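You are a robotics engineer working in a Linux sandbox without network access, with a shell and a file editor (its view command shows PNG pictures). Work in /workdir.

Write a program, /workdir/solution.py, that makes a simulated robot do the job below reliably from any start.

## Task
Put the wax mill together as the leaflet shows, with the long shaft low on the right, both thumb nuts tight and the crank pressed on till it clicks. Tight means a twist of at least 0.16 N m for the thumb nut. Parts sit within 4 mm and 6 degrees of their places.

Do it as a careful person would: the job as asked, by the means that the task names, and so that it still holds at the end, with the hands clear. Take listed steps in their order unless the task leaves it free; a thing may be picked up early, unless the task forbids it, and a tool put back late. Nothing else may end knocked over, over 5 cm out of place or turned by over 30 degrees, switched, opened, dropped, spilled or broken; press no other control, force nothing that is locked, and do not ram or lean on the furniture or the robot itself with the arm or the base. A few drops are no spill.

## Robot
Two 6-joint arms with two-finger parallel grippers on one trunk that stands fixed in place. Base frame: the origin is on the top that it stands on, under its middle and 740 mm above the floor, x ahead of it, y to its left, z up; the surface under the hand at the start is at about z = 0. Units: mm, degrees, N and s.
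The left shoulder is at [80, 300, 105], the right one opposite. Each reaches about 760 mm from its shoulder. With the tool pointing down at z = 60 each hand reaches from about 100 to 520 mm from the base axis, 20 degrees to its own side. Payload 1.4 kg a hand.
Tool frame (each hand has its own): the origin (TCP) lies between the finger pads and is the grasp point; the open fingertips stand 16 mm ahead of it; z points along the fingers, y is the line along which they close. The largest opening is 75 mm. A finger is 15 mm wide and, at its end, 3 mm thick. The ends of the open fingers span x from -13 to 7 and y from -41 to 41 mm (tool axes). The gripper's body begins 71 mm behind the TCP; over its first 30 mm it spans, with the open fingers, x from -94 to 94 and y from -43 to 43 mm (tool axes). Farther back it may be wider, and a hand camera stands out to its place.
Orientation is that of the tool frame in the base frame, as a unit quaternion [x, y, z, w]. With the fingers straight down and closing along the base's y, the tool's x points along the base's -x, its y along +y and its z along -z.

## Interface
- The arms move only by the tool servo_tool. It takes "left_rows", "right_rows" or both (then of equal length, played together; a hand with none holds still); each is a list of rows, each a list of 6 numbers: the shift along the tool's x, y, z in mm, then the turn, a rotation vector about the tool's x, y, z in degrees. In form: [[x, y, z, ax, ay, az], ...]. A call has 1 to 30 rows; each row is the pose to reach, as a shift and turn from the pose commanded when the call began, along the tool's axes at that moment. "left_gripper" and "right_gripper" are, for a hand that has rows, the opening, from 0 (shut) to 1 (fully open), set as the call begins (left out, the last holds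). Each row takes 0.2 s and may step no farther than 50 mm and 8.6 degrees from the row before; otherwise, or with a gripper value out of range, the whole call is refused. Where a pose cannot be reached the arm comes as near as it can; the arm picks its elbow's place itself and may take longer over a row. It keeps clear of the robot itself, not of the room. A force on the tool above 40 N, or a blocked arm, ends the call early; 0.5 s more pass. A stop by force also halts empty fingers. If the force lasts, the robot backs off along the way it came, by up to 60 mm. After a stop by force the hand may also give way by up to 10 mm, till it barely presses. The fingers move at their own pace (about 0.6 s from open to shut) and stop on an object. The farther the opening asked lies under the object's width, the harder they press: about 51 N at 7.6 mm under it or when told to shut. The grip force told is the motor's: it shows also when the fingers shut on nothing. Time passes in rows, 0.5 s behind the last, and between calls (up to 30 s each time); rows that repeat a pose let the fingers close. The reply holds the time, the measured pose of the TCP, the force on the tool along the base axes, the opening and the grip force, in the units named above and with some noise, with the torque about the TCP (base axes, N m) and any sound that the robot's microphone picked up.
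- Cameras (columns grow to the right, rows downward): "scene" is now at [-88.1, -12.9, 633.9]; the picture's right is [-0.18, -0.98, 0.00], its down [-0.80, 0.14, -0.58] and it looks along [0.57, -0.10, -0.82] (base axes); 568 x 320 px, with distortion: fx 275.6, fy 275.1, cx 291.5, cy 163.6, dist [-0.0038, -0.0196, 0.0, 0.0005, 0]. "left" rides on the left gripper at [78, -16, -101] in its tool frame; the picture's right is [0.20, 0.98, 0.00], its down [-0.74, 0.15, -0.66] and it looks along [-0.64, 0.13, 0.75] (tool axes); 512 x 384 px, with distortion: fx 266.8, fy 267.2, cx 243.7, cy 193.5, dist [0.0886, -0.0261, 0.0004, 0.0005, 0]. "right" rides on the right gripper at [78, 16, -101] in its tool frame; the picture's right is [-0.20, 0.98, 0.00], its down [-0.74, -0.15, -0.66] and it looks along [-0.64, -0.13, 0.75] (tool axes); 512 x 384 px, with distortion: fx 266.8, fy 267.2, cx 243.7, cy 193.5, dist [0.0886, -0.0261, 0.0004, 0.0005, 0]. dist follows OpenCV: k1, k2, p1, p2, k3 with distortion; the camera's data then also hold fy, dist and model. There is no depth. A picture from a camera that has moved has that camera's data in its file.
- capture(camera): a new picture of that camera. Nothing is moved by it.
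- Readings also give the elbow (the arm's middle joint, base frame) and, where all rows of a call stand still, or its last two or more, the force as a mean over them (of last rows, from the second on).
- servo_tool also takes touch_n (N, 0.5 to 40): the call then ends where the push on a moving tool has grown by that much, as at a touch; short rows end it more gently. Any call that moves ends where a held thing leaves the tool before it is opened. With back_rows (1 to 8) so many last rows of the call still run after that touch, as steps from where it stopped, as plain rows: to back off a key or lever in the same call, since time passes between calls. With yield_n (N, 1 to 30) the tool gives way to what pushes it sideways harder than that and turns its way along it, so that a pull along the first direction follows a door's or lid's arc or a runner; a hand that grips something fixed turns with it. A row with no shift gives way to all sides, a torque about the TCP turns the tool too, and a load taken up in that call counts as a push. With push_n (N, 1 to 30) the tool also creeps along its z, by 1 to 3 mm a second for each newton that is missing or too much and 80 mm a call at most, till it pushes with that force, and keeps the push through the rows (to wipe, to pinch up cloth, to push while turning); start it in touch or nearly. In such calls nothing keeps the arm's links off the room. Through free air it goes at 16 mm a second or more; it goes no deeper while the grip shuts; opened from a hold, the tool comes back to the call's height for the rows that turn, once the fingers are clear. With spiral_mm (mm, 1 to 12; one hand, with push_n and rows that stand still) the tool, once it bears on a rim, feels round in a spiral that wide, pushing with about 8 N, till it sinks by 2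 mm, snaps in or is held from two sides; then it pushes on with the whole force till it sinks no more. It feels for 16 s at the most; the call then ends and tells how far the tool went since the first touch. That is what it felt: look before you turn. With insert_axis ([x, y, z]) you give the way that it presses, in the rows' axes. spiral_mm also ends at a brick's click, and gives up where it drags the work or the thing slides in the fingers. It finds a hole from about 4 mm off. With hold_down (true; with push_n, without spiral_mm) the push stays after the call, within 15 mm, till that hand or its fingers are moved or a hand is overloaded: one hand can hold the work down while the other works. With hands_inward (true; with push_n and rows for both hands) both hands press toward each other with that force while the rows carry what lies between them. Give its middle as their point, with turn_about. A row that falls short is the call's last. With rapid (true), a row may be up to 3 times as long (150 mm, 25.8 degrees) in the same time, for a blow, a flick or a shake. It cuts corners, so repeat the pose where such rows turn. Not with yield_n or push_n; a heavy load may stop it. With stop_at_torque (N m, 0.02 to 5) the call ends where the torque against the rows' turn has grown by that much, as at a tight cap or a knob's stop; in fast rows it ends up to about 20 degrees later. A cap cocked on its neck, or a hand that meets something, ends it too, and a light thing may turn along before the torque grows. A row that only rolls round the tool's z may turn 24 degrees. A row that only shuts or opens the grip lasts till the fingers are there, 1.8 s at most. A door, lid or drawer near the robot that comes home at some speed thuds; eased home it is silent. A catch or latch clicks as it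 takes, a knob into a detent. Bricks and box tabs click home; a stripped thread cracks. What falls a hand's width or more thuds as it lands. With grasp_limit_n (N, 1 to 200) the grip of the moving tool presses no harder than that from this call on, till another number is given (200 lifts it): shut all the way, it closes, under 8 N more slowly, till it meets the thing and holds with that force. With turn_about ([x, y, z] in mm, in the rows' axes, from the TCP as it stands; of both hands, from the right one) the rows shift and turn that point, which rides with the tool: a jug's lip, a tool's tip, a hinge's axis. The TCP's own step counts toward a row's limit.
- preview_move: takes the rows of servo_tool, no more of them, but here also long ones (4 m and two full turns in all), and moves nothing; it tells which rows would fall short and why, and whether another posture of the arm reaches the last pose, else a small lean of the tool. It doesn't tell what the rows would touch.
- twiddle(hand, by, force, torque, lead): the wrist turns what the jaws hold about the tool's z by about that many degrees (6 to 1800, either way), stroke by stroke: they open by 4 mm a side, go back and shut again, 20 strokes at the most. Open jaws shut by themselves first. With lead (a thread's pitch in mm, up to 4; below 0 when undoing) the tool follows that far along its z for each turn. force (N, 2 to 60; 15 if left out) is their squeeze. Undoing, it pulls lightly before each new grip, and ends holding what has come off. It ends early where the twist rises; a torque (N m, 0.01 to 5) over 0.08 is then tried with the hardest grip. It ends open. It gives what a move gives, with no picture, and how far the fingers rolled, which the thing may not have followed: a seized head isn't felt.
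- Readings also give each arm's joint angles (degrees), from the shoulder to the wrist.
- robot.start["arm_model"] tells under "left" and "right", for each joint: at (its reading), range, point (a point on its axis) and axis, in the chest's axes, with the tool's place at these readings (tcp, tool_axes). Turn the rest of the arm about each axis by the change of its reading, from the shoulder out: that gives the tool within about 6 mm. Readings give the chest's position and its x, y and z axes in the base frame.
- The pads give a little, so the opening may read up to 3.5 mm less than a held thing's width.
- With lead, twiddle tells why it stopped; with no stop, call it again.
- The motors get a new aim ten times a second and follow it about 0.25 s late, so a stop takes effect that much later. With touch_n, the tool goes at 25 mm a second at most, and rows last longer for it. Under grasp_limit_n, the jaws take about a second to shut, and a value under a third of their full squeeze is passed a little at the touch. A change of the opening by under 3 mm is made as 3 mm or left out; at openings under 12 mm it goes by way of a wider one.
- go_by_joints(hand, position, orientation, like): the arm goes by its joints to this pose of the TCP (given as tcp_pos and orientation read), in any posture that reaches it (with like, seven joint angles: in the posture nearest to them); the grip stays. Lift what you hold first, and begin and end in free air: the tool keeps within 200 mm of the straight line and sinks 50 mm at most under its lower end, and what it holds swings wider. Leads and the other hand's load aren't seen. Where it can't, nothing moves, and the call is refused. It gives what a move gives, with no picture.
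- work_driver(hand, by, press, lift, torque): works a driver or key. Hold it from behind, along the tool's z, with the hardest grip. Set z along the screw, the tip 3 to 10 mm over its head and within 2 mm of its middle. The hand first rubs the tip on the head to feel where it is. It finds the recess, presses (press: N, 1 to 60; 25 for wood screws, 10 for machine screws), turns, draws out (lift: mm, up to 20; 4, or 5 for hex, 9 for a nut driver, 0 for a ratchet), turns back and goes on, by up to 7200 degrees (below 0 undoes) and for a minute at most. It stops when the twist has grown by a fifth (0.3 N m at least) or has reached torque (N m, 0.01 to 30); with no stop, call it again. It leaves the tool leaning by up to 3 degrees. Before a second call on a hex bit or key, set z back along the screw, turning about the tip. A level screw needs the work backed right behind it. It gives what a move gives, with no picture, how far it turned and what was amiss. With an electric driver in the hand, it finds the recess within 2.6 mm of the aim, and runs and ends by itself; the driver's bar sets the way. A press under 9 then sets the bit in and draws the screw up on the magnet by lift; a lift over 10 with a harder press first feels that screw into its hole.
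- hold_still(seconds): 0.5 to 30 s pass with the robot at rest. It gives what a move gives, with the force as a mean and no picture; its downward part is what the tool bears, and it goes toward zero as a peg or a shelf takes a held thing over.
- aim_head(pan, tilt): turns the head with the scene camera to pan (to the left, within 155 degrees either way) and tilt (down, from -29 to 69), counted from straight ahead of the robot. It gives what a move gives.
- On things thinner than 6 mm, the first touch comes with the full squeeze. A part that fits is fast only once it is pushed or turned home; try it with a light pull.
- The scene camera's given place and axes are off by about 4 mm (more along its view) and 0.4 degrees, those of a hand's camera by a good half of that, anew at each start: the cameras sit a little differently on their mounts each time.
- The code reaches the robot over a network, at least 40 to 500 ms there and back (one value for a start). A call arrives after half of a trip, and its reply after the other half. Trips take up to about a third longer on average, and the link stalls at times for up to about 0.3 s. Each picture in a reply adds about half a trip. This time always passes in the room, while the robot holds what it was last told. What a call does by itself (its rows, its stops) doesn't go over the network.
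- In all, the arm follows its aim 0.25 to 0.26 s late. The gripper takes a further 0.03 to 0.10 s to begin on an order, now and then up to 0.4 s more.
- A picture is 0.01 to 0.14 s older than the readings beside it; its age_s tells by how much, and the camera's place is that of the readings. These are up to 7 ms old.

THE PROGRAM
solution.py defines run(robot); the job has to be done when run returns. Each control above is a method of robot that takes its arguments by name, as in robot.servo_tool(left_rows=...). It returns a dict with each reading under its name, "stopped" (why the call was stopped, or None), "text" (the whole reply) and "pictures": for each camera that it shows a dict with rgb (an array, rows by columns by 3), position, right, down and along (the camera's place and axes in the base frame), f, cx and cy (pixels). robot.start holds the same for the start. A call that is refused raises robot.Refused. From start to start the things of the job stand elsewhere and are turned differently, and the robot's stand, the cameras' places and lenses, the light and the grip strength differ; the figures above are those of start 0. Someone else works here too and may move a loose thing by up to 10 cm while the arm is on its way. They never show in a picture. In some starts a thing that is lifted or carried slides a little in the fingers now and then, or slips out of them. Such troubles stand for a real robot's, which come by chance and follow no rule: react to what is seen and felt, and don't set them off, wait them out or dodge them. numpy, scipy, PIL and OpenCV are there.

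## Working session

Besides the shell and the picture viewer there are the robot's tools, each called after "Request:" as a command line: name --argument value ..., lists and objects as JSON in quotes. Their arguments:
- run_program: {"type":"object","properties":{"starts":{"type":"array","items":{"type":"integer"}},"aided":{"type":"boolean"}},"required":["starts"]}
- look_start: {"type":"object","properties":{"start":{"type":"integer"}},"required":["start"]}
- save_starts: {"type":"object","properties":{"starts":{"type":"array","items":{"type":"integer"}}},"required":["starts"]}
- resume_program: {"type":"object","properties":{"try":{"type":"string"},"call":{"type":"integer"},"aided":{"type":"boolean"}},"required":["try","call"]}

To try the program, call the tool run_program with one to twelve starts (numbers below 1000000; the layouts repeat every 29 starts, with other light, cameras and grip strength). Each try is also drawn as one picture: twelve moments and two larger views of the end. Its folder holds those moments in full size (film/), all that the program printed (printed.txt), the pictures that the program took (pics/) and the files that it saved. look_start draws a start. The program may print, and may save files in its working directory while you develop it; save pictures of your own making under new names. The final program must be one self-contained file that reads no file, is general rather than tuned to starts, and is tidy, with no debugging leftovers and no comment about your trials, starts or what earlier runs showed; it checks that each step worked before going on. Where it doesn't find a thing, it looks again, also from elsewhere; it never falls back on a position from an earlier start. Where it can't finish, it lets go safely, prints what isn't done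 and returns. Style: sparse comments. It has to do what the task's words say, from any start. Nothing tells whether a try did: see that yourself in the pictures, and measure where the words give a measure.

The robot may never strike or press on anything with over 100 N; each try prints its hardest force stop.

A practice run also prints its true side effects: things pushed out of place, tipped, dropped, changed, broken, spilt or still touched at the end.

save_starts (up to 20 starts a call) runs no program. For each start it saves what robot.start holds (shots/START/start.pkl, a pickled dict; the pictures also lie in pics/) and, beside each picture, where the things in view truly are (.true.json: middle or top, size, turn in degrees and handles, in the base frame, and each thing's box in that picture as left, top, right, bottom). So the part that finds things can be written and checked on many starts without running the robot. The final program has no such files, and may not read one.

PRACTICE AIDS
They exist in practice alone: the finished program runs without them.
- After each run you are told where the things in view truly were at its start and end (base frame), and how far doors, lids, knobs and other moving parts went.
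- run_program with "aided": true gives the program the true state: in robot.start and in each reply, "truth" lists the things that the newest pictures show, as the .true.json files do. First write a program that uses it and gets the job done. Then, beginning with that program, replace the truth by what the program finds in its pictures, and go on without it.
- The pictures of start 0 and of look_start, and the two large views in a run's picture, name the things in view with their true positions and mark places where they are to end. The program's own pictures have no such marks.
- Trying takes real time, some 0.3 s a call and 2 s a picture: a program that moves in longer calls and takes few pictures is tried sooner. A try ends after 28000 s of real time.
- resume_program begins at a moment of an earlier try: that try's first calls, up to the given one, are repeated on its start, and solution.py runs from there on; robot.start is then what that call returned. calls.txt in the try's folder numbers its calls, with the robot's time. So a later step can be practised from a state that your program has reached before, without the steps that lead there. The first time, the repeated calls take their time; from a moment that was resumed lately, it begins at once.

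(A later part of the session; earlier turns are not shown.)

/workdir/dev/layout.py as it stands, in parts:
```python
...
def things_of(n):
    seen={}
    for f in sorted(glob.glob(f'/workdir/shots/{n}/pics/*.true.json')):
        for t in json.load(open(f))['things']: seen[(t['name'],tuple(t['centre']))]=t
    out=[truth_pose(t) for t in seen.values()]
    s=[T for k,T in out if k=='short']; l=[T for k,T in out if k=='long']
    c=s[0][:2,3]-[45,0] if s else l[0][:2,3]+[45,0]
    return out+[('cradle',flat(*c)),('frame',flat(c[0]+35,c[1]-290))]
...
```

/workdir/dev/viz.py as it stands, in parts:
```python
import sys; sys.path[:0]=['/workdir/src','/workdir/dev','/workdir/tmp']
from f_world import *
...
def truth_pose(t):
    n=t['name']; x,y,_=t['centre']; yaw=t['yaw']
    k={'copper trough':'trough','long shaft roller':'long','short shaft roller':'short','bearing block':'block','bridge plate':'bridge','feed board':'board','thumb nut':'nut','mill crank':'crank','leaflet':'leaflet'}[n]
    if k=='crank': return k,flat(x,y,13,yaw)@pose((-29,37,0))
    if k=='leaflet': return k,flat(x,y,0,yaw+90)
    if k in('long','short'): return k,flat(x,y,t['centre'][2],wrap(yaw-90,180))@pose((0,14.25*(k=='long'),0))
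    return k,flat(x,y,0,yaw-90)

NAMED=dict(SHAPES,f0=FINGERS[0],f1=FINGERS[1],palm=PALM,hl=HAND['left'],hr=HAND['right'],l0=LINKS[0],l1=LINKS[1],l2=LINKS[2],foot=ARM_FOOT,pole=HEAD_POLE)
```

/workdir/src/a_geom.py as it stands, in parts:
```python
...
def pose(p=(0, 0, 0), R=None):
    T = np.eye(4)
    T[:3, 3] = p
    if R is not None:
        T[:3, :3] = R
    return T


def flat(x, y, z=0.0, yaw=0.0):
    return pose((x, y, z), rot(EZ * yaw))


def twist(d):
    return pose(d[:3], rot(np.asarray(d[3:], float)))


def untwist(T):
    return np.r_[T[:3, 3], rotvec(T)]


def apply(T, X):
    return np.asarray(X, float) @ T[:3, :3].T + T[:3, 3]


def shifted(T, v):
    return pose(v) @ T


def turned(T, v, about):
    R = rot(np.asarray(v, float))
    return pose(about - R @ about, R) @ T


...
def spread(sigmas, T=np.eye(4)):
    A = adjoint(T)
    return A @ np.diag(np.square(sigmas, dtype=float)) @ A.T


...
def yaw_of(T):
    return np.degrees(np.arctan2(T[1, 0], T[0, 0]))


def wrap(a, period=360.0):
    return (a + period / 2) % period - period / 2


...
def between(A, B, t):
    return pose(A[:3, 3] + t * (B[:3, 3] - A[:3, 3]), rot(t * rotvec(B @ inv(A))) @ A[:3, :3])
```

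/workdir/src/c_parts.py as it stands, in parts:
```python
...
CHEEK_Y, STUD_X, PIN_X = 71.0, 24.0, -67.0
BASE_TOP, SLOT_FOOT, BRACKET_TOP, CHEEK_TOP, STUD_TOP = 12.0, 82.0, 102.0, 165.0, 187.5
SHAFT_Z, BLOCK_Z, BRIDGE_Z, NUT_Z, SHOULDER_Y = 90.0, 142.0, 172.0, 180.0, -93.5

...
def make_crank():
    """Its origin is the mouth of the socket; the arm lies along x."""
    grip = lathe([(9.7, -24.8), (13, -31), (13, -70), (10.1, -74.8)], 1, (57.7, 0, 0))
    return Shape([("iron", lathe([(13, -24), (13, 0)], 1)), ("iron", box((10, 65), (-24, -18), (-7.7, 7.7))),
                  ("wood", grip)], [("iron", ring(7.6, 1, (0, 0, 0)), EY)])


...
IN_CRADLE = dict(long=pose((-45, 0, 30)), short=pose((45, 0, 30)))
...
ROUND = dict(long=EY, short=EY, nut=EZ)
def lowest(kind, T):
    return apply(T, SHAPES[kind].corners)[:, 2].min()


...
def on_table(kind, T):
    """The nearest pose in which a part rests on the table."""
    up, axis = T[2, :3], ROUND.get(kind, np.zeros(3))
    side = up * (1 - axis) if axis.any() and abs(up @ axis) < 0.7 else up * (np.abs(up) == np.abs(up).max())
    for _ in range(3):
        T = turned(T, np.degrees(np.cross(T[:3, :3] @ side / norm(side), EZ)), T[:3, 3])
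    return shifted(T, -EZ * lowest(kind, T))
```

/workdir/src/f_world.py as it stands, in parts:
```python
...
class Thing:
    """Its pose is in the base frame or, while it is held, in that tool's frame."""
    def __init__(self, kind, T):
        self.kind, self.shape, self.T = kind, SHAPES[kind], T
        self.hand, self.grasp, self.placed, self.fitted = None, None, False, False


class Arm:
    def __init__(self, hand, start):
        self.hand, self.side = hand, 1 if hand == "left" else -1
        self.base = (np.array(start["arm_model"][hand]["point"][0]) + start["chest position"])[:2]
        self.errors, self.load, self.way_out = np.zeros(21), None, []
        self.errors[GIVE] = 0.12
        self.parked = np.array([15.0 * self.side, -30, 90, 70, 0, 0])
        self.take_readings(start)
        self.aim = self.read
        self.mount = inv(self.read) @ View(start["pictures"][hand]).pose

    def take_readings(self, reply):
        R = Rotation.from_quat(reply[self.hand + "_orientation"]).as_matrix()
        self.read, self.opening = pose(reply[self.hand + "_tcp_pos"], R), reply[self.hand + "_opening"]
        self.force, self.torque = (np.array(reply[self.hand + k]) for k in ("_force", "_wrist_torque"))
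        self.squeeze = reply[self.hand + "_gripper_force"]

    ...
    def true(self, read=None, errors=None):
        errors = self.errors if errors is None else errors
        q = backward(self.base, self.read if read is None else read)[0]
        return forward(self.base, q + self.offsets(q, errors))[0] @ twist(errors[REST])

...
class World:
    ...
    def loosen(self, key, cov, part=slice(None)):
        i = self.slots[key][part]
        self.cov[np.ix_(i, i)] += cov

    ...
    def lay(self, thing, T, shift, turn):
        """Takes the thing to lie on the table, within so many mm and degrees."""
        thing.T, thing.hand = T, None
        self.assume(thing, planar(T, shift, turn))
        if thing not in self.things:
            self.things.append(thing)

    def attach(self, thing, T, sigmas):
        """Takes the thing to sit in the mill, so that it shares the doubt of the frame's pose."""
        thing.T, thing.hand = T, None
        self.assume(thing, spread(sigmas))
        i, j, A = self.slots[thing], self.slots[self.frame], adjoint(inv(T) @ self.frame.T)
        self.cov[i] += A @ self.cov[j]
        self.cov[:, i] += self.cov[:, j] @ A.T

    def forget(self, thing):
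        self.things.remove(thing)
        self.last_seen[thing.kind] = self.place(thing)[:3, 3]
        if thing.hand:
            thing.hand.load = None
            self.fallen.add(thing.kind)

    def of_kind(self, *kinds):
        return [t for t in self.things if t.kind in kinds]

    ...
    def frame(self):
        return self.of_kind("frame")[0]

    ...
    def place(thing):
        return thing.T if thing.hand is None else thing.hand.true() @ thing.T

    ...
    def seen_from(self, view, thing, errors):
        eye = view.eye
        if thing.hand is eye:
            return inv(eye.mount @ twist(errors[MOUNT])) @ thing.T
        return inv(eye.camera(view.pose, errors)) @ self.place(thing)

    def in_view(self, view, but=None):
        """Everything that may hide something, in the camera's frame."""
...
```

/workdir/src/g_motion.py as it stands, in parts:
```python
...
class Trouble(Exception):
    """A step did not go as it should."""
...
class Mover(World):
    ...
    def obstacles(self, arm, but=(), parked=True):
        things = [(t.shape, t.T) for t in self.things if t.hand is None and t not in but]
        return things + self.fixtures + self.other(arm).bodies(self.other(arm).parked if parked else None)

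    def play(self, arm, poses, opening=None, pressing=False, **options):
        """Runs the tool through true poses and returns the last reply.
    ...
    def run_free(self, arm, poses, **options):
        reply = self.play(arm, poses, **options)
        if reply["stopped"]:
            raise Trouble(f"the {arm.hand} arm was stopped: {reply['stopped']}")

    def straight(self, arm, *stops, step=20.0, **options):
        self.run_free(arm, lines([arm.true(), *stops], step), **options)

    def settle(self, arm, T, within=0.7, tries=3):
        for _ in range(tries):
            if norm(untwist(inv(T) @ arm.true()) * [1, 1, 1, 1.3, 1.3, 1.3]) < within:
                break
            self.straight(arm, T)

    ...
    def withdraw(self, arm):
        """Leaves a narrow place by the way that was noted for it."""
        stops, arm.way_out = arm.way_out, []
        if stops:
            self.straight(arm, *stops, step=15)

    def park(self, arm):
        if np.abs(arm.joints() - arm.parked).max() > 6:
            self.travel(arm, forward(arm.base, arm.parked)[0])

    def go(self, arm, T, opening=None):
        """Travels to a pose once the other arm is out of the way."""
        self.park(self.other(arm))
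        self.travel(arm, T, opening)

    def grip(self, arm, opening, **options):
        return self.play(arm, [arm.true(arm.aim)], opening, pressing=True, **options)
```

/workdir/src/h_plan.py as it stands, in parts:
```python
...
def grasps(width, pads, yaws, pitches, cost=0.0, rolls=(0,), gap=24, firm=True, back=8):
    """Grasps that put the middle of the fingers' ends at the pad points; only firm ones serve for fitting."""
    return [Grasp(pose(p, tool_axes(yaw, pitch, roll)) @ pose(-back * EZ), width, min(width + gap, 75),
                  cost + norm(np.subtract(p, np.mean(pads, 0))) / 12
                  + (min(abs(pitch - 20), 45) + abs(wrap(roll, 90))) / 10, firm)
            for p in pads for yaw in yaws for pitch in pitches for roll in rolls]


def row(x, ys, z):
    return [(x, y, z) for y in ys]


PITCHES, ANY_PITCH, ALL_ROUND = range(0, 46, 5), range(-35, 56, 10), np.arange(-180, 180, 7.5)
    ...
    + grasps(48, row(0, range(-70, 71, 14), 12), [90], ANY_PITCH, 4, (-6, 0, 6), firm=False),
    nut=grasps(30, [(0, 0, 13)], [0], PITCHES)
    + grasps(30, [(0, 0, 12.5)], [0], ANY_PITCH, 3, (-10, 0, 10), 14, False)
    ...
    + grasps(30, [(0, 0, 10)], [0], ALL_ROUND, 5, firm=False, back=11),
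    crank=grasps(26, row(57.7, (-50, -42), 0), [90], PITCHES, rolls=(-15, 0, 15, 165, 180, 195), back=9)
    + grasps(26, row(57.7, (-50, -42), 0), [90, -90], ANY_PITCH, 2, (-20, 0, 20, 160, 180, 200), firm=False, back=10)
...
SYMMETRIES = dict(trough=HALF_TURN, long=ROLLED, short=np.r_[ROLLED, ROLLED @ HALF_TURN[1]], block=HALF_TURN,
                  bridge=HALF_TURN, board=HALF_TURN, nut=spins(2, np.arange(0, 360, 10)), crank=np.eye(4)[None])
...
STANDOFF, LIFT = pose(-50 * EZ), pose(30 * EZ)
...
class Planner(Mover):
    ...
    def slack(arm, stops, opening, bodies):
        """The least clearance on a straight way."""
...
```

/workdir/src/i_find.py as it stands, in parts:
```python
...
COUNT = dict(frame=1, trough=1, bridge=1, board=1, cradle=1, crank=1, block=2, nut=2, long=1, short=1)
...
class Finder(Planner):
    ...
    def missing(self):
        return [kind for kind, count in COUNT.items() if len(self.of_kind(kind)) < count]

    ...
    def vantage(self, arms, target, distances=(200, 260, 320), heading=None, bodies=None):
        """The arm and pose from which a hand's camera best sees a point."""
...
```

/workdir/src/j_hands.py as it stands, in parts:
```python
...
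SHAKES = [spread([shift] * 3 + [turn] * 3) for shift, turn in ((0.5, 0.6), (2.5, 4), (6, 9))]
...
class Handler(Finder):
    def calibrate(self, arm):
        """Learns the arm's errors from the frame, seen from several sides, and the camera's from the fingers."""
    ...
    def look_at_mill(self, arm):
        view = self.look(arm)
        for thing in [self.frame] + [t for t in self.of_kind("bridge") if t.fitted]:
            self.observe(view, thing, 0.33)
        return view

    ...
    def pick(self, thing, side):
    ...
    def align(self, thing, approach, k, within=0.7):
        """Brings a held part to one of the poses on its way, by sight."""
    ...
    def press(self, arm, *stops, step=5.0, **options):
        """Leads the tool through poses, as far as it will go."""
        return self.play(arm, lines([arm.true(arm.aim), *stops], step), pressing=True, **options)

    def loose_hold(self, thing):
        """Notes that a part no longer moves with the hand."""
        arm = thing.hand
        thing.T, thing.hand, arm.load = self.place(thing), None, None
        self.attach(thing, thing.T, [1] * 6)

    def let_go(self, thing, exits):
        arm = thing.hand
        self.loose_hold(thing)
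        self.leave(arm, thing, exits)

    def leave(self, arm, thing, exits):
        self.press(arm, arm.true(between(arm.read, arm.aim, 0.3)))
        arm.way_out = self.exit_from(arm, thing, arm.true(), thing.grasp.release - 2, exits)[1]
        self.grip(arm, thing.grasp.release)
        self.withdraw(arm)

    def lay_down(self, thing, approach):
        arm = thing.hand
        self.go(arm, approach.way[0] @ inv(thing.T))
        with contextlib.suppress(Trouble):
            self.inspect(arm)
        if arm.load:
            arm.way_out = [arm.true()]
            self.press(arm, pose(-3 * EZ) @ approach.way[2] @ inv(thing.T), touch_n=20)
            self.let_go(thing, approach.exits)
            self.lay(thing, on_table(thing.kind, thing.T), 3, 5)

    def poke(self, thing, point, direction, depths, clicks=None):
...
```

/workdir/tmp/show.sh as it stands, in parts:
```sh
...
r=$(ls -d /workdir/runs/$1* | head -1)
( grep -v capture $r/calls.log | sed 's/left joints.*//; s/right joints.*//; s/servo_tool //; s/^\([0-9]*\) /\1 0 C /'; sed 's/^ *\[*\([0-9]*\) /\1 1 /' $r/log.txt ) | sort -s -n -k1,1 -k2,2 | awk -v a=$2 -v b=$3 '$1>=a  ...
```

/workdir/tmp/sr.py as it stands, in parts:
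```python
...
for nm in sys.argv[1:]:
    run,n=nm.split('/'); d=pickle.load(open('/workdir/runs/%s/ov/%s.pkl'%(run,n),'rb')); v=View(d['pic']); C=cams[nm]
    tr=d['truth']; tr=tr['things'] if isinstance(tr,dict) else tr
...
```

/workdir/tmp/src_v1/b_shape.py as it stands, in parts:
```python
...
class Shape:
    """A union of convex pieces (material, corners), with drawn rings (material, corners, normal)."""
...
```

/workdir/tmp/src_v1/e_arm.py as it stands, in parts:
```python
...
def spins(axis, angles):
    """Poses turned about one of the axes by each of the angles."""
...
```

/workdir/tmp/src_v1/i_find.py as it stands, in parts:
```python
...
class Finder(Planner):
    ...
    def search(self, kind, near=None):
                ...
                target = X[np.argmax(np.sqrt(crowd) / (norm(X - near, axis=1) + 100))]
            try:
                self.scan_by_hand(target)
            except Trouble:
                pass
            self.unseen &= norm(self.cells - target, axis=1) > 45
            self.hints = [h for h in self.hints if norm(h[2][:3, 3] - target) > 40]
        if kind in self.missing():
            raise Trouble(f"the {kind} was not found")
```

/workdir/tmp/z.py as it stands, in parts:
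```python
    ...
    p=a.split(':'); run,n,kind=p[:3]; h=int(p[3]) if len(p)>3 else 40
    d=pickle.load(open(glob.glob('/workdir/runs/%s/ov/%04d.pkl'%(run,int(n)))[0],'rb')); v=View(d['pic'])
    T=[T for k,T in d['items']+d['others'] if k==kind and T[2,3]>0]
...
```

```bash
cd /workdir; cat > src/k_job.py <<'E'
from j_hands import *


# ---------------------------------------------------------------- the job

STEPS = [("trough", 1), ("long", 1), ("short", 1), ("block", 1), ("block", -1), ("bridge", 1),
         ("nut", 1), ("nut", -1), ("board", 1), ("crank", 1)]
# Where a part that has not come all the way down is tapped, in its seat's axes.
TAP_POINTS = dict(trough=(-27.5, 0, 46), block=(0, 0, 29.7), bridge=(0, 0, 27.7), board=(-6, 0, 11.7))
STROKE, LIGHT_GRIP, TIGHT = 100, 15, 0.22


def seat(kind, side):
    """Where a part belongs in the mill."""
    at = dict(trough=(0, 0, BASE_TOP), long=(0, 0, SHAFT_Z), short=(0, 0, SHAFT_Z + 44),
              block=(0, side * CHEEK_Y, BLOCK_Z), bridge=(0, 0, BRIDGE_Z), board=(PIN_X, 0, BRACKET_TOP),
              nut=(side * STUD_X, side * CHEEK_Y, NUT_Z), crank=(0, SHOULDER_Y, SHAFT_Z))
    return pose(at[kind], rot(EY * 90 * (kind == "crank")))


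class Job(Handler):
    def survey(self):
        self.search("frame")
        if not self.of_kind("frame"):
            raise Trouble("the frame was not found")
        for arm in self.arms:
            self.calibrate(arm)
        self.find_all()

    def find_all(self):
        for kind in COUNT:
            if kind in self.missing():
                self.search(kind)

    def miss(self, thing, side):
        """A part's shift and turn from its seat, in the mill's axes."""
        S, P = seat(thing.kind, side), inv(self.frame.T) @ self.place(thing)
        if thing.kind in (*ROUND, "crank"):
            axis = ROUND.get(thing.kind, EY)
            return np.r_[(P - S)[:3, 3], np.degrees(np.cross(axis, P[:3, :3] @ axis))]
        return min((untwist(inv(S) @ P @ turn) for turn in SYMMETRIES[thing.kind]), key=lambda d: norm(d[3:]))

    def sits(self, thing, side):
        miss = self.miss(thing, side)
        if thing.kind in (*IN_CRADLE, "crank"):
            miss[1] /= 2
        return norm(miss[:3]) < 3.3 and norm(miss[3:]) < 4.5

    def look_from_afar(self, thing, side):
        """Looks at a part in the mill from a good place; tells whether it is there."""
        target = apply(thing.T, (thing.shape.low + thing.shape.high) / 2)
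        heading = np.array([0.9, 0, -0.45] if thing.kind in ("trough", *IN_CRADLE) else [0.5, 0.6, -0.6])
        if thing.kind in ("block", "nut"):
            heading[1] *= -side
        arm, T = self.vantage(self.arms, target, (170, 220, 270), heading, [t for t in self.things if t.placed] + [self.frame])
        self.go(arm, T, 75)
        return self.track(self.look_at_mill(arm), thing, SHAKES, 0.35)

    def choose(self, kind, side):
        """A part of a kind that is not yet fitted; one that was lost over its seat is sought there first."""
        home = self.frame.T @ seat(kind, side)
        if kind in self.missing() and norm((self.last_seen.get(kind, np.inf) - home[:3, 3])[:2]) < 40:
            thing = Thing(kind, home)
            self.attach(thing, home, [1] * 6)
            if self.look_from_afar(thing, side):
                self.things.append(thing)
                thing.placed = self.sits(thing, side) and kind != "nut"
        if all(t.fitted for t in self.of_kind(kind)):
            self.search(kind)
        loose = [t for t in self.of_kind(kind) if not t.fitted]
        if not loose:
            raise Trouble(f"the {kind} was not found")
        return max(loose, key=lambda t: (lowest(kind, t.T) > 4, side * t.T[1, 3]))

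    def fetch(self, thing, side):
        """Takes a part so that it can be fitted, laying it down in between where that is needed."""
        for _ in range(5):
            self.pick(thing, side)
            thing.plan = self.plan(thing, side)
            if thing.plan.approach.frame:
                return thing.plan.approach
            self.lay_down(thing, thing.plan.approach)
        raise Trouble(f"the {thing.kind} could not be taken the right way")

    # ------------------------------------------------------------ parts that are set in

    def shortfall(self, thing, approach):
        A, B = approach.way[1:3, :3, 3]
        return (B - self.place(thing)[:3, 3]) @ (B - A) / norm(B - A)

    def lower(self, thing, approach):
        """Leads a part along the last stretch of its way, a little at a time while it may catch on a rim."""
        arm, (A, B) = thing.hand, approach.way[1:3]
        length = norm((B - A)[:3, 3])
        for depth in [d for d in (8, 15, 22) if d < length - 4] + [length + 3]:
            self.press(arm, pose((B - A)[:3, 3] * depth / length) @ A @ inv(thing.T), step=8 if depth > 40 else 4)
            if self.shortfall(thing, approach) > length - depth + 6:
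                break
        if thing.kind == "trough":
            self.press(arm, *(pose(shift) @ B @ inv(thing.T) for shift in ((4, 0, -4), (-4, 0, -4), (0, 0, -4))), step=4)

    def feel_in(self, thing, approach):
        arm, way = thing.hand, (approach.way[2] - approach.way[1])[:3, 3]
        self.lower(thing, approach)
        if self.shortfall(thing, approach) > 4:
            self.grip(arm, None, push_n=8, spiral_mm=4, insert_axis=(way @ arm.true()[:3, :3] / norm(way)).tolist())
            arm.aim = arm.read
            self.press(arm, pose(way / norm(way) * (self.shortfall(thing, approach) + 2)) @ arm.true())

    def insert(self, thing, approach):
        for attempt in (self.lower, self.feel_in) * 2:
            attempt(thing, approach)
            self.inspect(thing.hand, True)
            if self.shortfall(thing, approach) < (9 if thing.kind == "crank" else 3):
                return
            self.press(thing.hand, approach.way[1] @ inv(thing.T))
            self.align(thing, approach, 1)
        raise Trouble(f"the {thing.kind} did not go in")

    def set_in(self, thing, approach):
        self.insert(thing, approach)
        thing.placed = True
        self.let_go(thing, approach.exits)

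    def bed(self, thing, side, arm):
        """Makes sure that a part which was let go sits in its place."""
        for attempt in range(3):
            seen = arm and self.track(self.look_at_mill(arm), thing, SHAKES)
            if not (seen and self.sits(thing, side)):
                seen = self.look_from_afar(thing, side)
            if seen and self.sits(thing, side):
                return
            miss = self.miss(thing, side)
            if not seen or attempt == 2 or thing.kind not in TAP_POINTS or norm(miss[:2]) > 6:
                break
            point = apply(self.frame.T @ seat(thing.kind, side), TAP_POINTS[thing.kind]) + max(miss[2], 0) * EZ
            arm = self.poke(thing, point, -EZ, [max(miss[2], 0) + 4])
        thing.placed = False
        if not seen:
            self.fallen.add(thing.kind)
            self.forget(thing)
        raise Trouble(f"the {thing.kind} does not sit in its place")

    # ------------------------------------------------------------ nuts

    def stroke(self, thing, height, first, last):
        """The tool's poses as it turns a nut at a height from one angle to another."""
        start = thing.plan.approach.stops[2].copy()
        start[2, 3] = height
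        angles = np.linspace(first, last, int(abs(last - first) / 8) + 2)
        return self.frame.T @ start @ spins(2, -angles) @ (inv(thing.T) if thing.hand else thing.grasp.T)

    def stroke_angle(self, thing):
        return -yaw_of(thing.plan.arm.true() @ inv(self.stroke(thing, NUT_Z, 0, 0)[0]))

    def start_nut(self, thing, approach):
        """Turns a nut onto its stud and keeps hold of it until a light pull shows that the thread has caught."""
        arm = thing.hand
        for _ in range(4):
            self.press(arm, self.stroke(thing, STUD_TOP - 3, 0, 0)[0], step=2)
            self.play(arm, self.stroke(thing, STUD_TOP - 3, 0, STROKE), pressing=True)
            self.inspect(arm, True)
            if self.caught(thing):
                thing.placed = True
                return self.loose_hold(thing)
            self.play(arm, self.stroke(thing, STUD_TOP + 4, STROKE, 0))
            self.align(thing, approach, 1)
        raise Trouble("the nut did not catch the thread")

    def caught(self, thing):
        arm, low = thing.hand, thing.hand.true()
        self.press(arm, pose(7 * EZ) @ low)
        if arm.true()[2, 3] - low[2, 3] < 3.5:
            self.press(arm, low)
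            return True
        return False

    def tighten(self, thing, side, arm):
        if not arm:
            arm, tool = thing.plan.arm, self.stroke(thing, thing.T[2, 3], 0, 0)[0]
            self.go(arm, tool @ STANDOFF, thing.grasp.opening)
            self.look_at_mill(arm)
            self.straight(arm, self.stroke(thing, thing.T[2, 3], 0, 0)[0], step=12)
            self.settle(arm, self.stroke(thing, thing.T[2, 3], 0, 0)[0], 1.2)
        for count in range(45):
            height = np.clip(NUT_Z + self.miss(thing, side)[2], NUT_Z - 1, STUD_TOP)
            arm.way_out = [arm.true() @ STANDOFF]
            self.run_free(arm, [arm.true(between(arm.read, arm.aim, 0.5))] * 2
                          + list(self.stroke(thing, height, self.stroke_angle(thing), 0)), opening=44, pressing=True)
            arm.way_out = [arm.true() @ STANDOFF]
            self.track(self.look_at_mill(arm), thing, [spread([0.2, 0.2, 0.5, 0.1, 0.1, 0])])
            self.grip(arm, 0, grasp_limit_n=LIGHT_GRIP)
            if abs(arm.opening - thing.grasp.width) > 4:
                self.grip(arm, 44)
                self.fallen.add("nut")
                self.forget(thing)
                raise Trouble("the nut is not on its stud")
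            if self.turn_nut(thing, arm, height, side, count):
                return self.leave(arm, thing, thing.plan.approach.exits)
        raise Trouble("the nut did not get tight")

    def turn_nut(self, thing, arm, height, side, count):
        return self.play(arm, self.stroke(thing, height - 0.5, 0, STROKE)[1:], pressing=True, stop_at_torque=TIGHT)["stopped"]

    # ------------------------------------------------------------ crank

    def slip_on(self, thing, approach):
        """Slips the crank onto the shaft and winds it down by its handle, which turns in a light grip."""
        arm, self.clicks = thing.hand, 0
        self.insert(thing, approach)
        self.crank_extra(thing, approach)
        thing.placed = True
        self.loose_hold(thing)
        P, tool = thing.T, arm.true(between(arm.read, arm.aim, 0.5))
        spin = wrap(np.degrees(np.arctan2(P[0, 0], -P[2, 0])))
        handle, shares = apply(P, (HANDLE_X, -50, 0)), np.linspace(0, 1, int(abs(spin) / 7) + 2)
        ways = [[shifted(turned(tool, P[:3, 1] * roll * s * np.sign(P[1, 1]), handle),
                         apply(turned(np.eye(4), EY * spin * s, P[:3, 3]), handle) - handle) for s in shares]
                for roll in sorted(range(-90, 91, 10), key=lambda roll: abs(roll - spin))]
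        way = next((w for w in ways if self.slack(arm, [*w, w[-1] @ STANDOFF], 34, self.obstacles(arm, [thing])) > 2), None)
        if way:
            self.grip(arm, 0, grasp_limit_n=LIGHT_GRIP)
            self.play(arm, way, pressing=True)
        thing.T = turned(P, EY * spin, P[:3, 3])
        self.leave(arm, thing, approach.exits)

    def crank_extra(self, thing, approach):
        pass

    def press_home(self, thing, side, arm):
        self.loosen(thing, SHAKES[1])
        if not self.look_from_afar(thing, side):
            self.fallen.add("crank")
            self.forget(thing)
            raise Trouble("the crank is not on the shaft")
        if not self.clicks:
            gap = min(self.miss(thing, side)[1], 0)
            point = apply(self.frame.T, (0, SHOULDER_Y - 24 + gap, SHAFT_Z))
            self.poke(thing, point, self.frame.T[:3, 1], np.arange(6, 28, 3) - gap, 0)
            if not self.clicks:
                raise Trouble("the crank did not click")
            self.attach(thing, self.frame.T @ seat("crank", side), [1, 2, 1, 1, 6, 1])
            self.bed(thing, side, None)

    # ------------------------------------------------------------ the order of work

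    def fit(self, kind, side):
        begin, complete = dict(nut=(self.start_nut, self.tighten),
                               crank=(self.slip_on, self.press_home)).get(kind, (self.set_in, self.bed))
        thing, arm = self.choose(kind, side), None
        if not thing.placed:
            approach = self.fetch(thing, side)
            arm = thing.hand
            self.bring(thing, approach)
            begin(thing, approach)
        complete(thing, side, arm)
        self.attach(thing, thing.T, [0.7] * 6)
        thing.fitted = True

    def recover(self):
        """Gets both hands free and into the open."""
        for arm in self.arms:
            if not arm.load and arm.squeeze > 3 and arm.opening > 1:
                self.grip(arm, arm.opening + 12)
            try:
                self.withdraw(arm)
            except Trouble:
                if arm.load:
                    arm.load.placed = arm.load.plan is not None and norm((self.place(arm.load) - arm.load.plan.approach.way[2])[:3, 3]) < 12
                    self.let_go(arm.load, [None])
            if arm.load:
                self.lay_down(arm.load, self.plan(arm.load).approach)

    def persist(self, step, *arguments):
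        """Tries a step until it works; now and then the loose parts are sought anew."""
        for attempt in range(8):
            try:
                self.recover()
                if attempt % 3 == 2 and arguments:
                    for thing in [t for t in self.things if t.kind in TAKEN and lowest(t.kind, t.T) < 4]:
                        self.forget(thing)
                    self.find_all()
                step(*arguments)
                return True
            except (Trouble, np.linalg.LinAlgError) as trouble:
                self.report(trouble)
        return False

    def report(self, trouble):
        print(f"Trying again: {trouble}.")

    def work(self):
        done = 0
        if self.persist(self.survey):
            while done < len(STEPS) and self.persist(self.fit, *STEPS[done]):
                done += 1
        self.persist(lambda: [self.park(arm) for arm in self.arms])
        print("Not done: " + ", ".join(kind for kind, _ in STEPS[done:]) if STEPS[done:] else "The mill is assembled.")


TAKEN = {kind for kind, _ in STEPS}


def run(robot):
    Job(robot).work()
E
python3 - <<'E'
def sub(f,a,b,n=1):
    s=open(f).read(); assert s.count(a)>=1,(f,a); open(f,'w').write(s.replace(a,b) if n==0 else s.replace(a,b,n))
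sub('src/c_parts.py','SHAFT_Z, BLOCK_Z, BRIDGE_Z, NUT_Z, SHOULDER_Y = 90.0, 142.0, 172.0, 180.0, -93.5','SHAFT_Z, BLOCK_Z, BRIDGE_Z, NUT_Z, SHOULDER_Y, HANDLE_X = 90.0, 142.0, 172.0, 180.0, -93.5, 57.7')
sub('src/c_parts.py','(57.7, 0, 0))','(HANDLE_X, 0, 0))')
sub('src/h_plan.py','row(57.7,','row(HANDLE_X,',0)
sub('src/h_plan.py','nut=grasps(30, [(0, 0, 13)], [0], PITCHES)','nut=grasps(30, [(0, 0, 14.5)], [0], PITCHES)')
sub('src/f_world.py','self.hand, self.grasp, self.placed, self.fitted = None, None, False, False','self.hand = self.grasp = self.plan = None\n        self.placed = self.fitted = False')
sub('src/k_job.py','self.last_seen.get(kind, np.inf)','self.last_seen.get(kind, np.zeros(3))')
sub('src/j_hands.py','''        with contextlib.suppress(Trouble):
            self.inspect(arm)
        if arm.load:
            arm.way_out = [arm.true()]
            self.press(arm, pose(-3 * EZ) @ approach.way[2] @ inv(thing.T), touch_n=20)
            self.let_go(thing, approach.exits)
            self.lay(thing, on_table(thing.kind, thing.T), 3, 5)
''','''        self.inspect(arm, True)
        arm.way_out = [arm.true()]
        self.press(arm, pose(-3 * EZ) @ approach.way[2] @ inv(thing.T), touch_n=20)
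        self.let_go(thing, approach.exits)
        self.lay(thing, on_table(thing.kind, thing.T), 3, 5)
''')
E
cat > dev/harness.py <<'E'
import sys, os, pickle, time, traceback, glob
sys.path[:0]=['/workdir/src','/workdir/dev','/workdir/tmp']
import importlib
from k_job import *
import k_job
from viz import overlay, truth_pose
np.set_printoptions(linewidth=200,suppress=True,precision=1)
from viz import NAMED
NAME={id(v):k for k,v in NAMED.items()}
def _named(k): return NAMED[k]
Shape.__reduce__=lambda s:(_named,(NAME[id(s)],))
class Tap:
    def __init__(s,robot,n=0):
        s.robot=robot; s.start=robot.start; s.Refused=robot.Refused; s.n=n; s.t=robot.start['time_s']; s.truth=robot.start.get('truth'); s.out=open('calls.log','w')
    def __getattr__(s,name):
        def f(**k):
            try: r=getattr(s.robot,name)(**k)
            except s.Refused as e:
                print('REFUSED',name,e); raise
            s.n+=1; s.t=r.get('time_s',s.t); s.truth=r.get('truth',s.truth); s.last=r
            h=[h for h in HANDS if h+'_rows' in k or k.get('hand')==h]
            line='%d %.1f %s '%(s.n,s.t,name)+' '.join('%s=%s'%(a,len(b) if a.endswith('rows') and a!='back_rows' else np.round(b,2) if not isinstance(b,str) else b) for a,b in k.items())
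            for x in h: line+=' | %s F%s M%s o%.1f g%.0f'%(r[x+'_tcp_pos'],r[x+'_force'],r[x+'_wrist_torque'],r[x+'_opening'],r[x+'_gripper_force'])
            extra=[l for l in r['text'].split('\n') if l and 'joints allow' not in l and not any(l.startswith(p) for p in('time_s','left_','right_','chest','head pan','truth','stops so far'))]
            s.out.write(line+' '+' '.join(extra)[:400]+'\n'); s.out.flush()
            if r.get('stopped') or 'heard' in r['text']: print('  !',s.n,' '.join(extra)[:110])
            return r
        return f
class Dev(Job):
    view=None; verbose=True; side=1; step=0
    def log(s,*a):
        with open('log.txt','a') as f: print(*a,file=f)
    def say(s,*a): s.log('[%d %.0fs]'%(s.robot.n,s.robot.t),*a)
    def tell(s,*a): s.say(*a); print('[%d %.0fs]'%(s.robot.n,s.robot.t),*a,flush=True)
    def flush(s):
        v=s.view
        if v is None: return
        s.view=None
        os.makedirs('ov',exist_ok=True)
        pickle.dump(dict(pic=v.pic,eye=v.eye.hand,items=[(t.kind,T) for t,T in v.drawn.items()],others=[(t.kind,T) for t,T in v.all],white=s.white.get(v.eye),truth=v.truth,state=v.state,label=v.label,prior=v.prior),open('ov/%04d.pkl'%v.n,'wb'))
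    def shot(s,eye,picture):
        s.flush(); v=super().shot(eye,picture); v.drawn={}; v.truth=s.robot.truth; v.n=s.robot.n; v.pic=picture; v.label=''; v.prior=[]; s.view=v
        v.state=pickle.dumps({k:x for k,x in s.__dict__.items() if k not in('robot','view')})
        v.all=[(t,s.seen_from(v,t,eye.errors)) for t in s.things]
        return v
    def match(s,view,thing,others=None):
        m=super().match(view,thing,others); m['thing']=thing; m['view']=view
        m['T0']=s.seen_from(view,thing,view.eye.errors)
        if thing is not s.trial:
            view.prior.append((thing.kind,m['T0'],m['before'],m['share'],[(NAME[id(a)],T) for a,T in (s.in_view(view,thing) if others is None else others) if id(a) in NAME]))
            if m['length']>0: view.label+=' %s%d'%(thing.kind[:3],100*m['share'])
        return m
    def accept(s,m):
        super().accept(m); v=m['view']; t=m['thing']
        v.drawn[t]=s.seen_from(v,t,v.eye.errors)
        if s.verbose: s.log('    %d %s %s sh%.2f len%d d%s sd%s'%(v.n,v.eye.hand[0],t.kind,m['share'],m['length'],m['d'],np.sqrt(np.diag(m['after']))))
    def add(s,kind,T,view):
        n=len(s.things); super().add(kind,T,view); s.say('add',kind,T[:2,3],round(yaw_of(T)),'up',T[2,:3],len(s.things)>n)
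    def plan(s,thing,side=None):
        p=super().plan(thing,side); g=p.grasp.T; w=p.approach.way[2]
        s.say('plan',thing.kind,p.arm.hand,'w',p.grasp.width,'pad',apply(g,8*EZ),'z',g[:3,2].round(2).tolist(),'final c%.1f'%p.approach.cost if p.approach.frame else 'hop %s'%w[:2,3])
        return p
    def inspect(s,arm,*a,**k):
        t=arm.load; r=super().inspect(arm,*a,**k); P=inv(s.frame.T)@s.place(t)
        s.say('held',t.kind,'at',P[:3,3],'miss',s.miss(t,s.side)[3:],'TRUE',s.true_of(t)); return r
    def true_of(s,t):
        tr=s.robot.truth
        if not tr: return ''
        tr=tr['things'] if isinstance(tr,dict) else tr
        c=apply(s.place(t),(t.shape.low+t.shape.high)/2)
        near=[x for x in tr if truth_pose(x)[0]==t.kind]
        if not near: return '-'
        x=min(near,key=lambda x:norm(c-x['centre'])); F=s.frame.T[:3,3]; F0=np.array([round((F[0]+2)/50)*50-2,round(F[1]/50)*50,0])
        return '%s yaw %s tilt %s err %s'%(np.array(x['centre'])-F0,x['yaw'],x['tilt'],(c-F)-(np.array(x['centre'])-F0))
    def track(s,view,t,*a):
        r=super().track(view,t,*a)
        if not t.hand and t.placed: s.say('check',t.kind,r,s.miss(t,s.side),'TRUE',s.true_of(t))
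        return r
    def poke(s,t,*a): s.tell('poke',t.kind,s.miss(t,s.side)); return super().poke(t,*a)
    def report(s,e): s.tell('TROUBLE',e,[f.name for f in traceback.extract_tb(e.__traceback__)][2:][-4:])
    def bring(s,thing,approach): super().bring(thing,approach); s.checkpoint('at_%s%d'%(thing.kind,s.side),thing=thing,approach=approach)
    def checkpoint(s,name,**extra):
        s.flush(); d={k:v for k,v in s.__dict__.items() if k!='robot'}
        pickle.dump((d,s.robot.n,dict(extra,step=s.step)),open('ck_%s.pkl'%name,'wb')); s.say('CHECKPOINT',name)
def load(robot,path,cls=Dev):
    d,n,extra=pickle.load(open(path,'rb'))
    job=cls.__new__(cls); job.__dict__.update(d); job.robot=Tap(robot,n)
    return job,extra
def main(robot,resume=None,steps=STEPS,then=None,cls=Dev,first=None):
    job=None
    try:
        if resume:
            job,extra=load(robot,resume,cls); start=extra['step']
            if first: first(job,extra); start+=1
        else:
            job=cls(Tap(robot)); start=0
            if not job.persist(job.survey): return
            if job.missing(): job.tell('missing',job.missing())
        for i in range(start,len(steps)):
            job.step=i; job.checkpoint(str(i)); job.side=steps[i][1]; job.say('STEP',steps[i])
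            if not job.persist(job.fit,*steps[i]): job.tell('GAVE UP',steps[i]); break
            t=min((t for t in job.of_kind(steps[i][0]) if t.fitted),key=lambda t:norm(job.miss(t,job.side)[:3]))
            job.say('miss',t.kind,job.miss(t,job.side))
        job.checkpoint('end')
        if then: then(job)
        job.persist(lambda:[job.park(a) for a in job.arms])
    except Trouble as e: print('TROUBLE',e,[f.name for f in traceback.extract_tb(e.__traceback__)][1:])
    except Exception: traceback.print_exc(file=sys.stdout,limit=-3)
    if job: job.flush(); job.tell('end')

def replay(run,n):
    """world state before picture n of a run, and that picture's view"""
    d=pickle.load(open(glob.glob('/workdir/runs/%s*/ov/%04d.pkl'%(run,n))[0],'rb'))
    W=Job.__new__(Job); W.__dict__.update(pickle.loads(d['state']))
    eye=W.head if d['eye']=='scene' else W.arms[HANDS.index(d['eye'])]
    return W,W.shot(eye,d['pic']),d

def which(robot,*paths):
    """the checkpoint whose readings match those that the program starts with"""
    def err(p):
        d=pickle.load(open(p,'rb'))[0]
        return sum(norm(a.read[:3,3]-robot.start[a.hand+'_tcp_pos']) for a in d['arms'])
    ps=[q for p in paths for q in glob.glob('/workdir/runs/'+p)]
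    p=min(ps,key=err); print('resume',p[14:],round(err(p),1)); return p
def start_number(robot):
    def err(p): return norm(np.subtract(pickle.load(open(p,'rb'))['pictures']['scene']['position'],robot.start['pictures']['scene']['position']))
    p=min(glob.glob('/workdir/shots/*/start.pkl'),key=err)
    return int(p.split('/')[-2]) if err(p)<.3 else None
E
cat > tmp/dry.py <<'E'
from layout import *
import os; os.makedirs('/workdir/tmp/dry',exist_ok=True); os.chdir('/workdir/tmp/dry')
from harness import *
import harness
class Fake:
    class Refused(Exception): pass
    def __init__(s,n):
        s.start=pickle.load(open(f'/workdir/shots/{n}/start.pkl','rb')); s.st=dict(s.start,stopped=None,text=''); s.w=0; s.strokes=0; s.truth=None
        s.T={h:pose(s.st[h+'_tcp_pos'],Rotation.from_quat(s.st[h+'_orientation']).as_matrix()) for h in HANDS}
    def servo_tool(s,**k):
        s.st=dict(s.st,stopped=None,text=''); s.st['time_s']+=.8
        for h in HANDS:
            if h+'_rows' in k:
                R=[np.eye(4)]+[twist(np.array(r)) for r in k[h+'_rows']]
                for a,b in zip(R,R[1:]):
                    d=untwist(inv(a)@b); assert norm(d[:3])<=50 and norm(d[3:])<=8.6
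                s.T[h]=s.T[h]@R[-1]; s.st['time_s']+=.2*len(k[h+'_rows'])
                s.st[h+'_tcp_pos']=s.T[h][:3,3]; s.st[h+'_orientation']=Rotation.from_matrix(s.T[h][:3,:3]).as_quat()
            if h+'_gripper' in k: s.st[h+'_opening']=k[h+'_gripper']*75 or s.w
        if 'stop_at_torque' in k:
            s.strokes+=1
            if s.strokes%3==0: s.st['stopped']='torque'; s.st['text']='stopped torque'
        return s.st
    def __getattr__(s,n): return lambda **k:s.st
def dry(base):
  class Dry(base):
    verbose=False
    def shot(s,e,p): return None
    def match(s,*a): return dict(share=0)
    def checkpoint(s,*a,**k): pass
    def scan(s,v): pass
    def observe(s,*a): return True
    def track(s,v,t,*a):
        if t.placed and not t.hand and t.kind!='nut': t.T=s.frame.T@seat(t.kind,s.side)
        return True
    def confirm(s,*a): pass
    def caught(s,t): return True
    def close_on(s,arm,thing,turn,grasp): s.robot.robot.w=grasp.width; return super().close_on(arm,thing,turn,grasp)
    def poke(s,*a):
        s.robot.robot.w=0; r=super().poke(*a); s.clicks+=1; return r
    def search(s,kind):
        if not s.things:
            for k,T in things_of(n): s.lay(Thing(k,T),T,1,1)
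            for a in s.arms: s.park(a)
        if kind in s.missing(): T=flat(150,40*len(s.of_kind(kind))+(-150 if kind=='nut' else 150)); s.lay(Thing(kind,T),T,1,1); print('made up',kind)
  return Dry
if __name__=='__main__':
  for n in eval(sys.argv[1]):
    if os.path.exists('log.txt'): os.remove('log.txt')
    t0=time.time(); print('start',n); main(Fake(n),cls=dry(Dev)); print('%.0f s'%(time.time()-t0))
E
./py tmp/dry.py "[0]"; grep "plan\|STEP" tmp/dry/log.txt | cut -c1-150
```

```text
start 0
made up nut
  ! 145 stopped torque
  ! 173 stopped torque
[209 312s] poke crank [0. 0. 0. 0. 0. 0.]
[209 312s] TROUBLE the crank cannot be pushed ['press_home', 'poke', 'poke', 'poke']
[211 313s] poke crank [0. 0. 0. 0. 0. 0.]
[211 313s] TROUBLE the crank cannot be pushed ['press_home', 'poke', 'poke', 'poke']
[213 314s] poke crank [0. 0. 0. 0. 0. 0.]
[213 314s] TROUBLE the crank cannot be pushed ['press_home', 'poke', 'poke', 'poke']
[215 315s] poke crank [0. 0. 0. 0. 0. 0.]
[215 315s] TROUBLE the crank cannot be pushed ['press_home', 'poke', 'poke', 'poke']
[217 316s] poke crank [0. 0. 0. 0. 0. 0.]
[217 316s] TROUBLE the crank cannot be pushed ['press_home', 'poke', 'poke', 'poke']
[219 317s] poke crank [0. 0. 0. 0. 0. 0.]
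[219 317s] TROUBLE the crank cannot be pushed ['press_home', 'poke', 'poke', 'poke']
[221 318s] poke crank [0. 0. 0. 0. 0. 0.]
[221 318s] TROUBLE the crank cannot be pushed ['press_home', 'poke', 'poke', 'poke']
[223 319s] poke crank [0. 0. 0. 0. 0. 0.]
[223 319s] TROUBLE the crank cannot be pushed ['press_home', 'poke', 'poke', 'poke']
[223 319s] GAVE UP ('crank', 1)
[224 323s] end
20 s
[15 31s] STEP ('trough', 1)
[15 31s] plan trough left w 3 pad [-27.5   4.   37. ] z [0.0, -0.42, -0.91] final c1.6
[21 42s] plan trough left w 3 pad [-27.5   4.6  38.4] z [0.0, -0.42, -0.91] final c0.8
[33 61s] STEP ('long', 1)
[33 61s] plan long left w 44 pad [ 0.  0. -4.] z [0.0, -0.34, -0.94] final c0.0
[38 68s] plan long left w 44 pad [-0.   0.5 -2.6] z [0.0, -0.34, -0.94] final c0.0
[51 85s] STEP ('short', 1)
[51 85s] plan short left w 44 pad [ 0.  0. -4.] z [0.0, 0.34, -0.94] final c0.0
[56 92s] plan short left w 44 pad [-0.  -0.5 -2.6] z [0.0, 0.34, -0.94] final c0.0
[69 107s] STEP ('block', 1)
[69 107s] plan block left w 27 pad [ 0.  0. 25.] z [0.64, 0.0, -0.77] final c0.0
[74 114s] plan block left w 27 pad [-1.   0.  26.1] z [0.64, 0.0, -0.77] final c0.0
[86 126s] STEP ('block', -1)
[86 126s] plan block right w 27 pad [ 0.  0. 25.] z [0.5, 0.0, -0.87] final c0.0
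[92 137s] plan block right w 27 pad [-0.8  0.  26.3] z [0.5, 0.0, -0.87] final c0.0
[104 149s] STEP ('bridge', 1)
[104 149s] plan bridge right w 59 pad [ 0.  0. 20.] z [0.64, 0.0, -0.77] final c0.0
[109 156s] plan bridge right w 59 pad [-1.   0.  21.1] z [0.64, 0.0, -0.77] final c0.0
[120 168s] STEP ('nut', 1)
[120 168s] plan nut left w 30 pad [ 0.   0.  14.5] z [0.71, 0.0, -0.71] final c0.0
[126 179s] plan nut left w 30 pad [-1.1  0.  15.6] z [0.71, 0.0, -0.71] final c0.0
[148 218s] STEP ('nut', -1)
[148 218s] plan nut right w 30 pad [ 0.   0.  14.5] z [0.57, 0.0, -0.82] final c0.0
[154 228s] plan nut right w 30 pad [-0.9  0.  15.7] z [0.57, 0.0, -0.82] final c0.0
[176 268s] STEP ('board', 1)
[176 268s] plan board right w 48 pad [ 0. 32. 11.] z [0.0, 0.34, -0.94] final c6.3
[181 277s] plan board right w 48 pad [-0.  31.5 12.4] z [0.0, 0.34, -0.94] final c6.3
[192 293s] STEP ('crank', 1)
[192 293s] plan crank right w 26 pad [ 57.7 -50.4   0.9] z [0.0, 0.42, -0.91] final c3.3
[197 300s] plan crank right w 26 pad [ 57.7 -51.1   2.3] z [0.0, 0.42, -0.91] final c3.3
```

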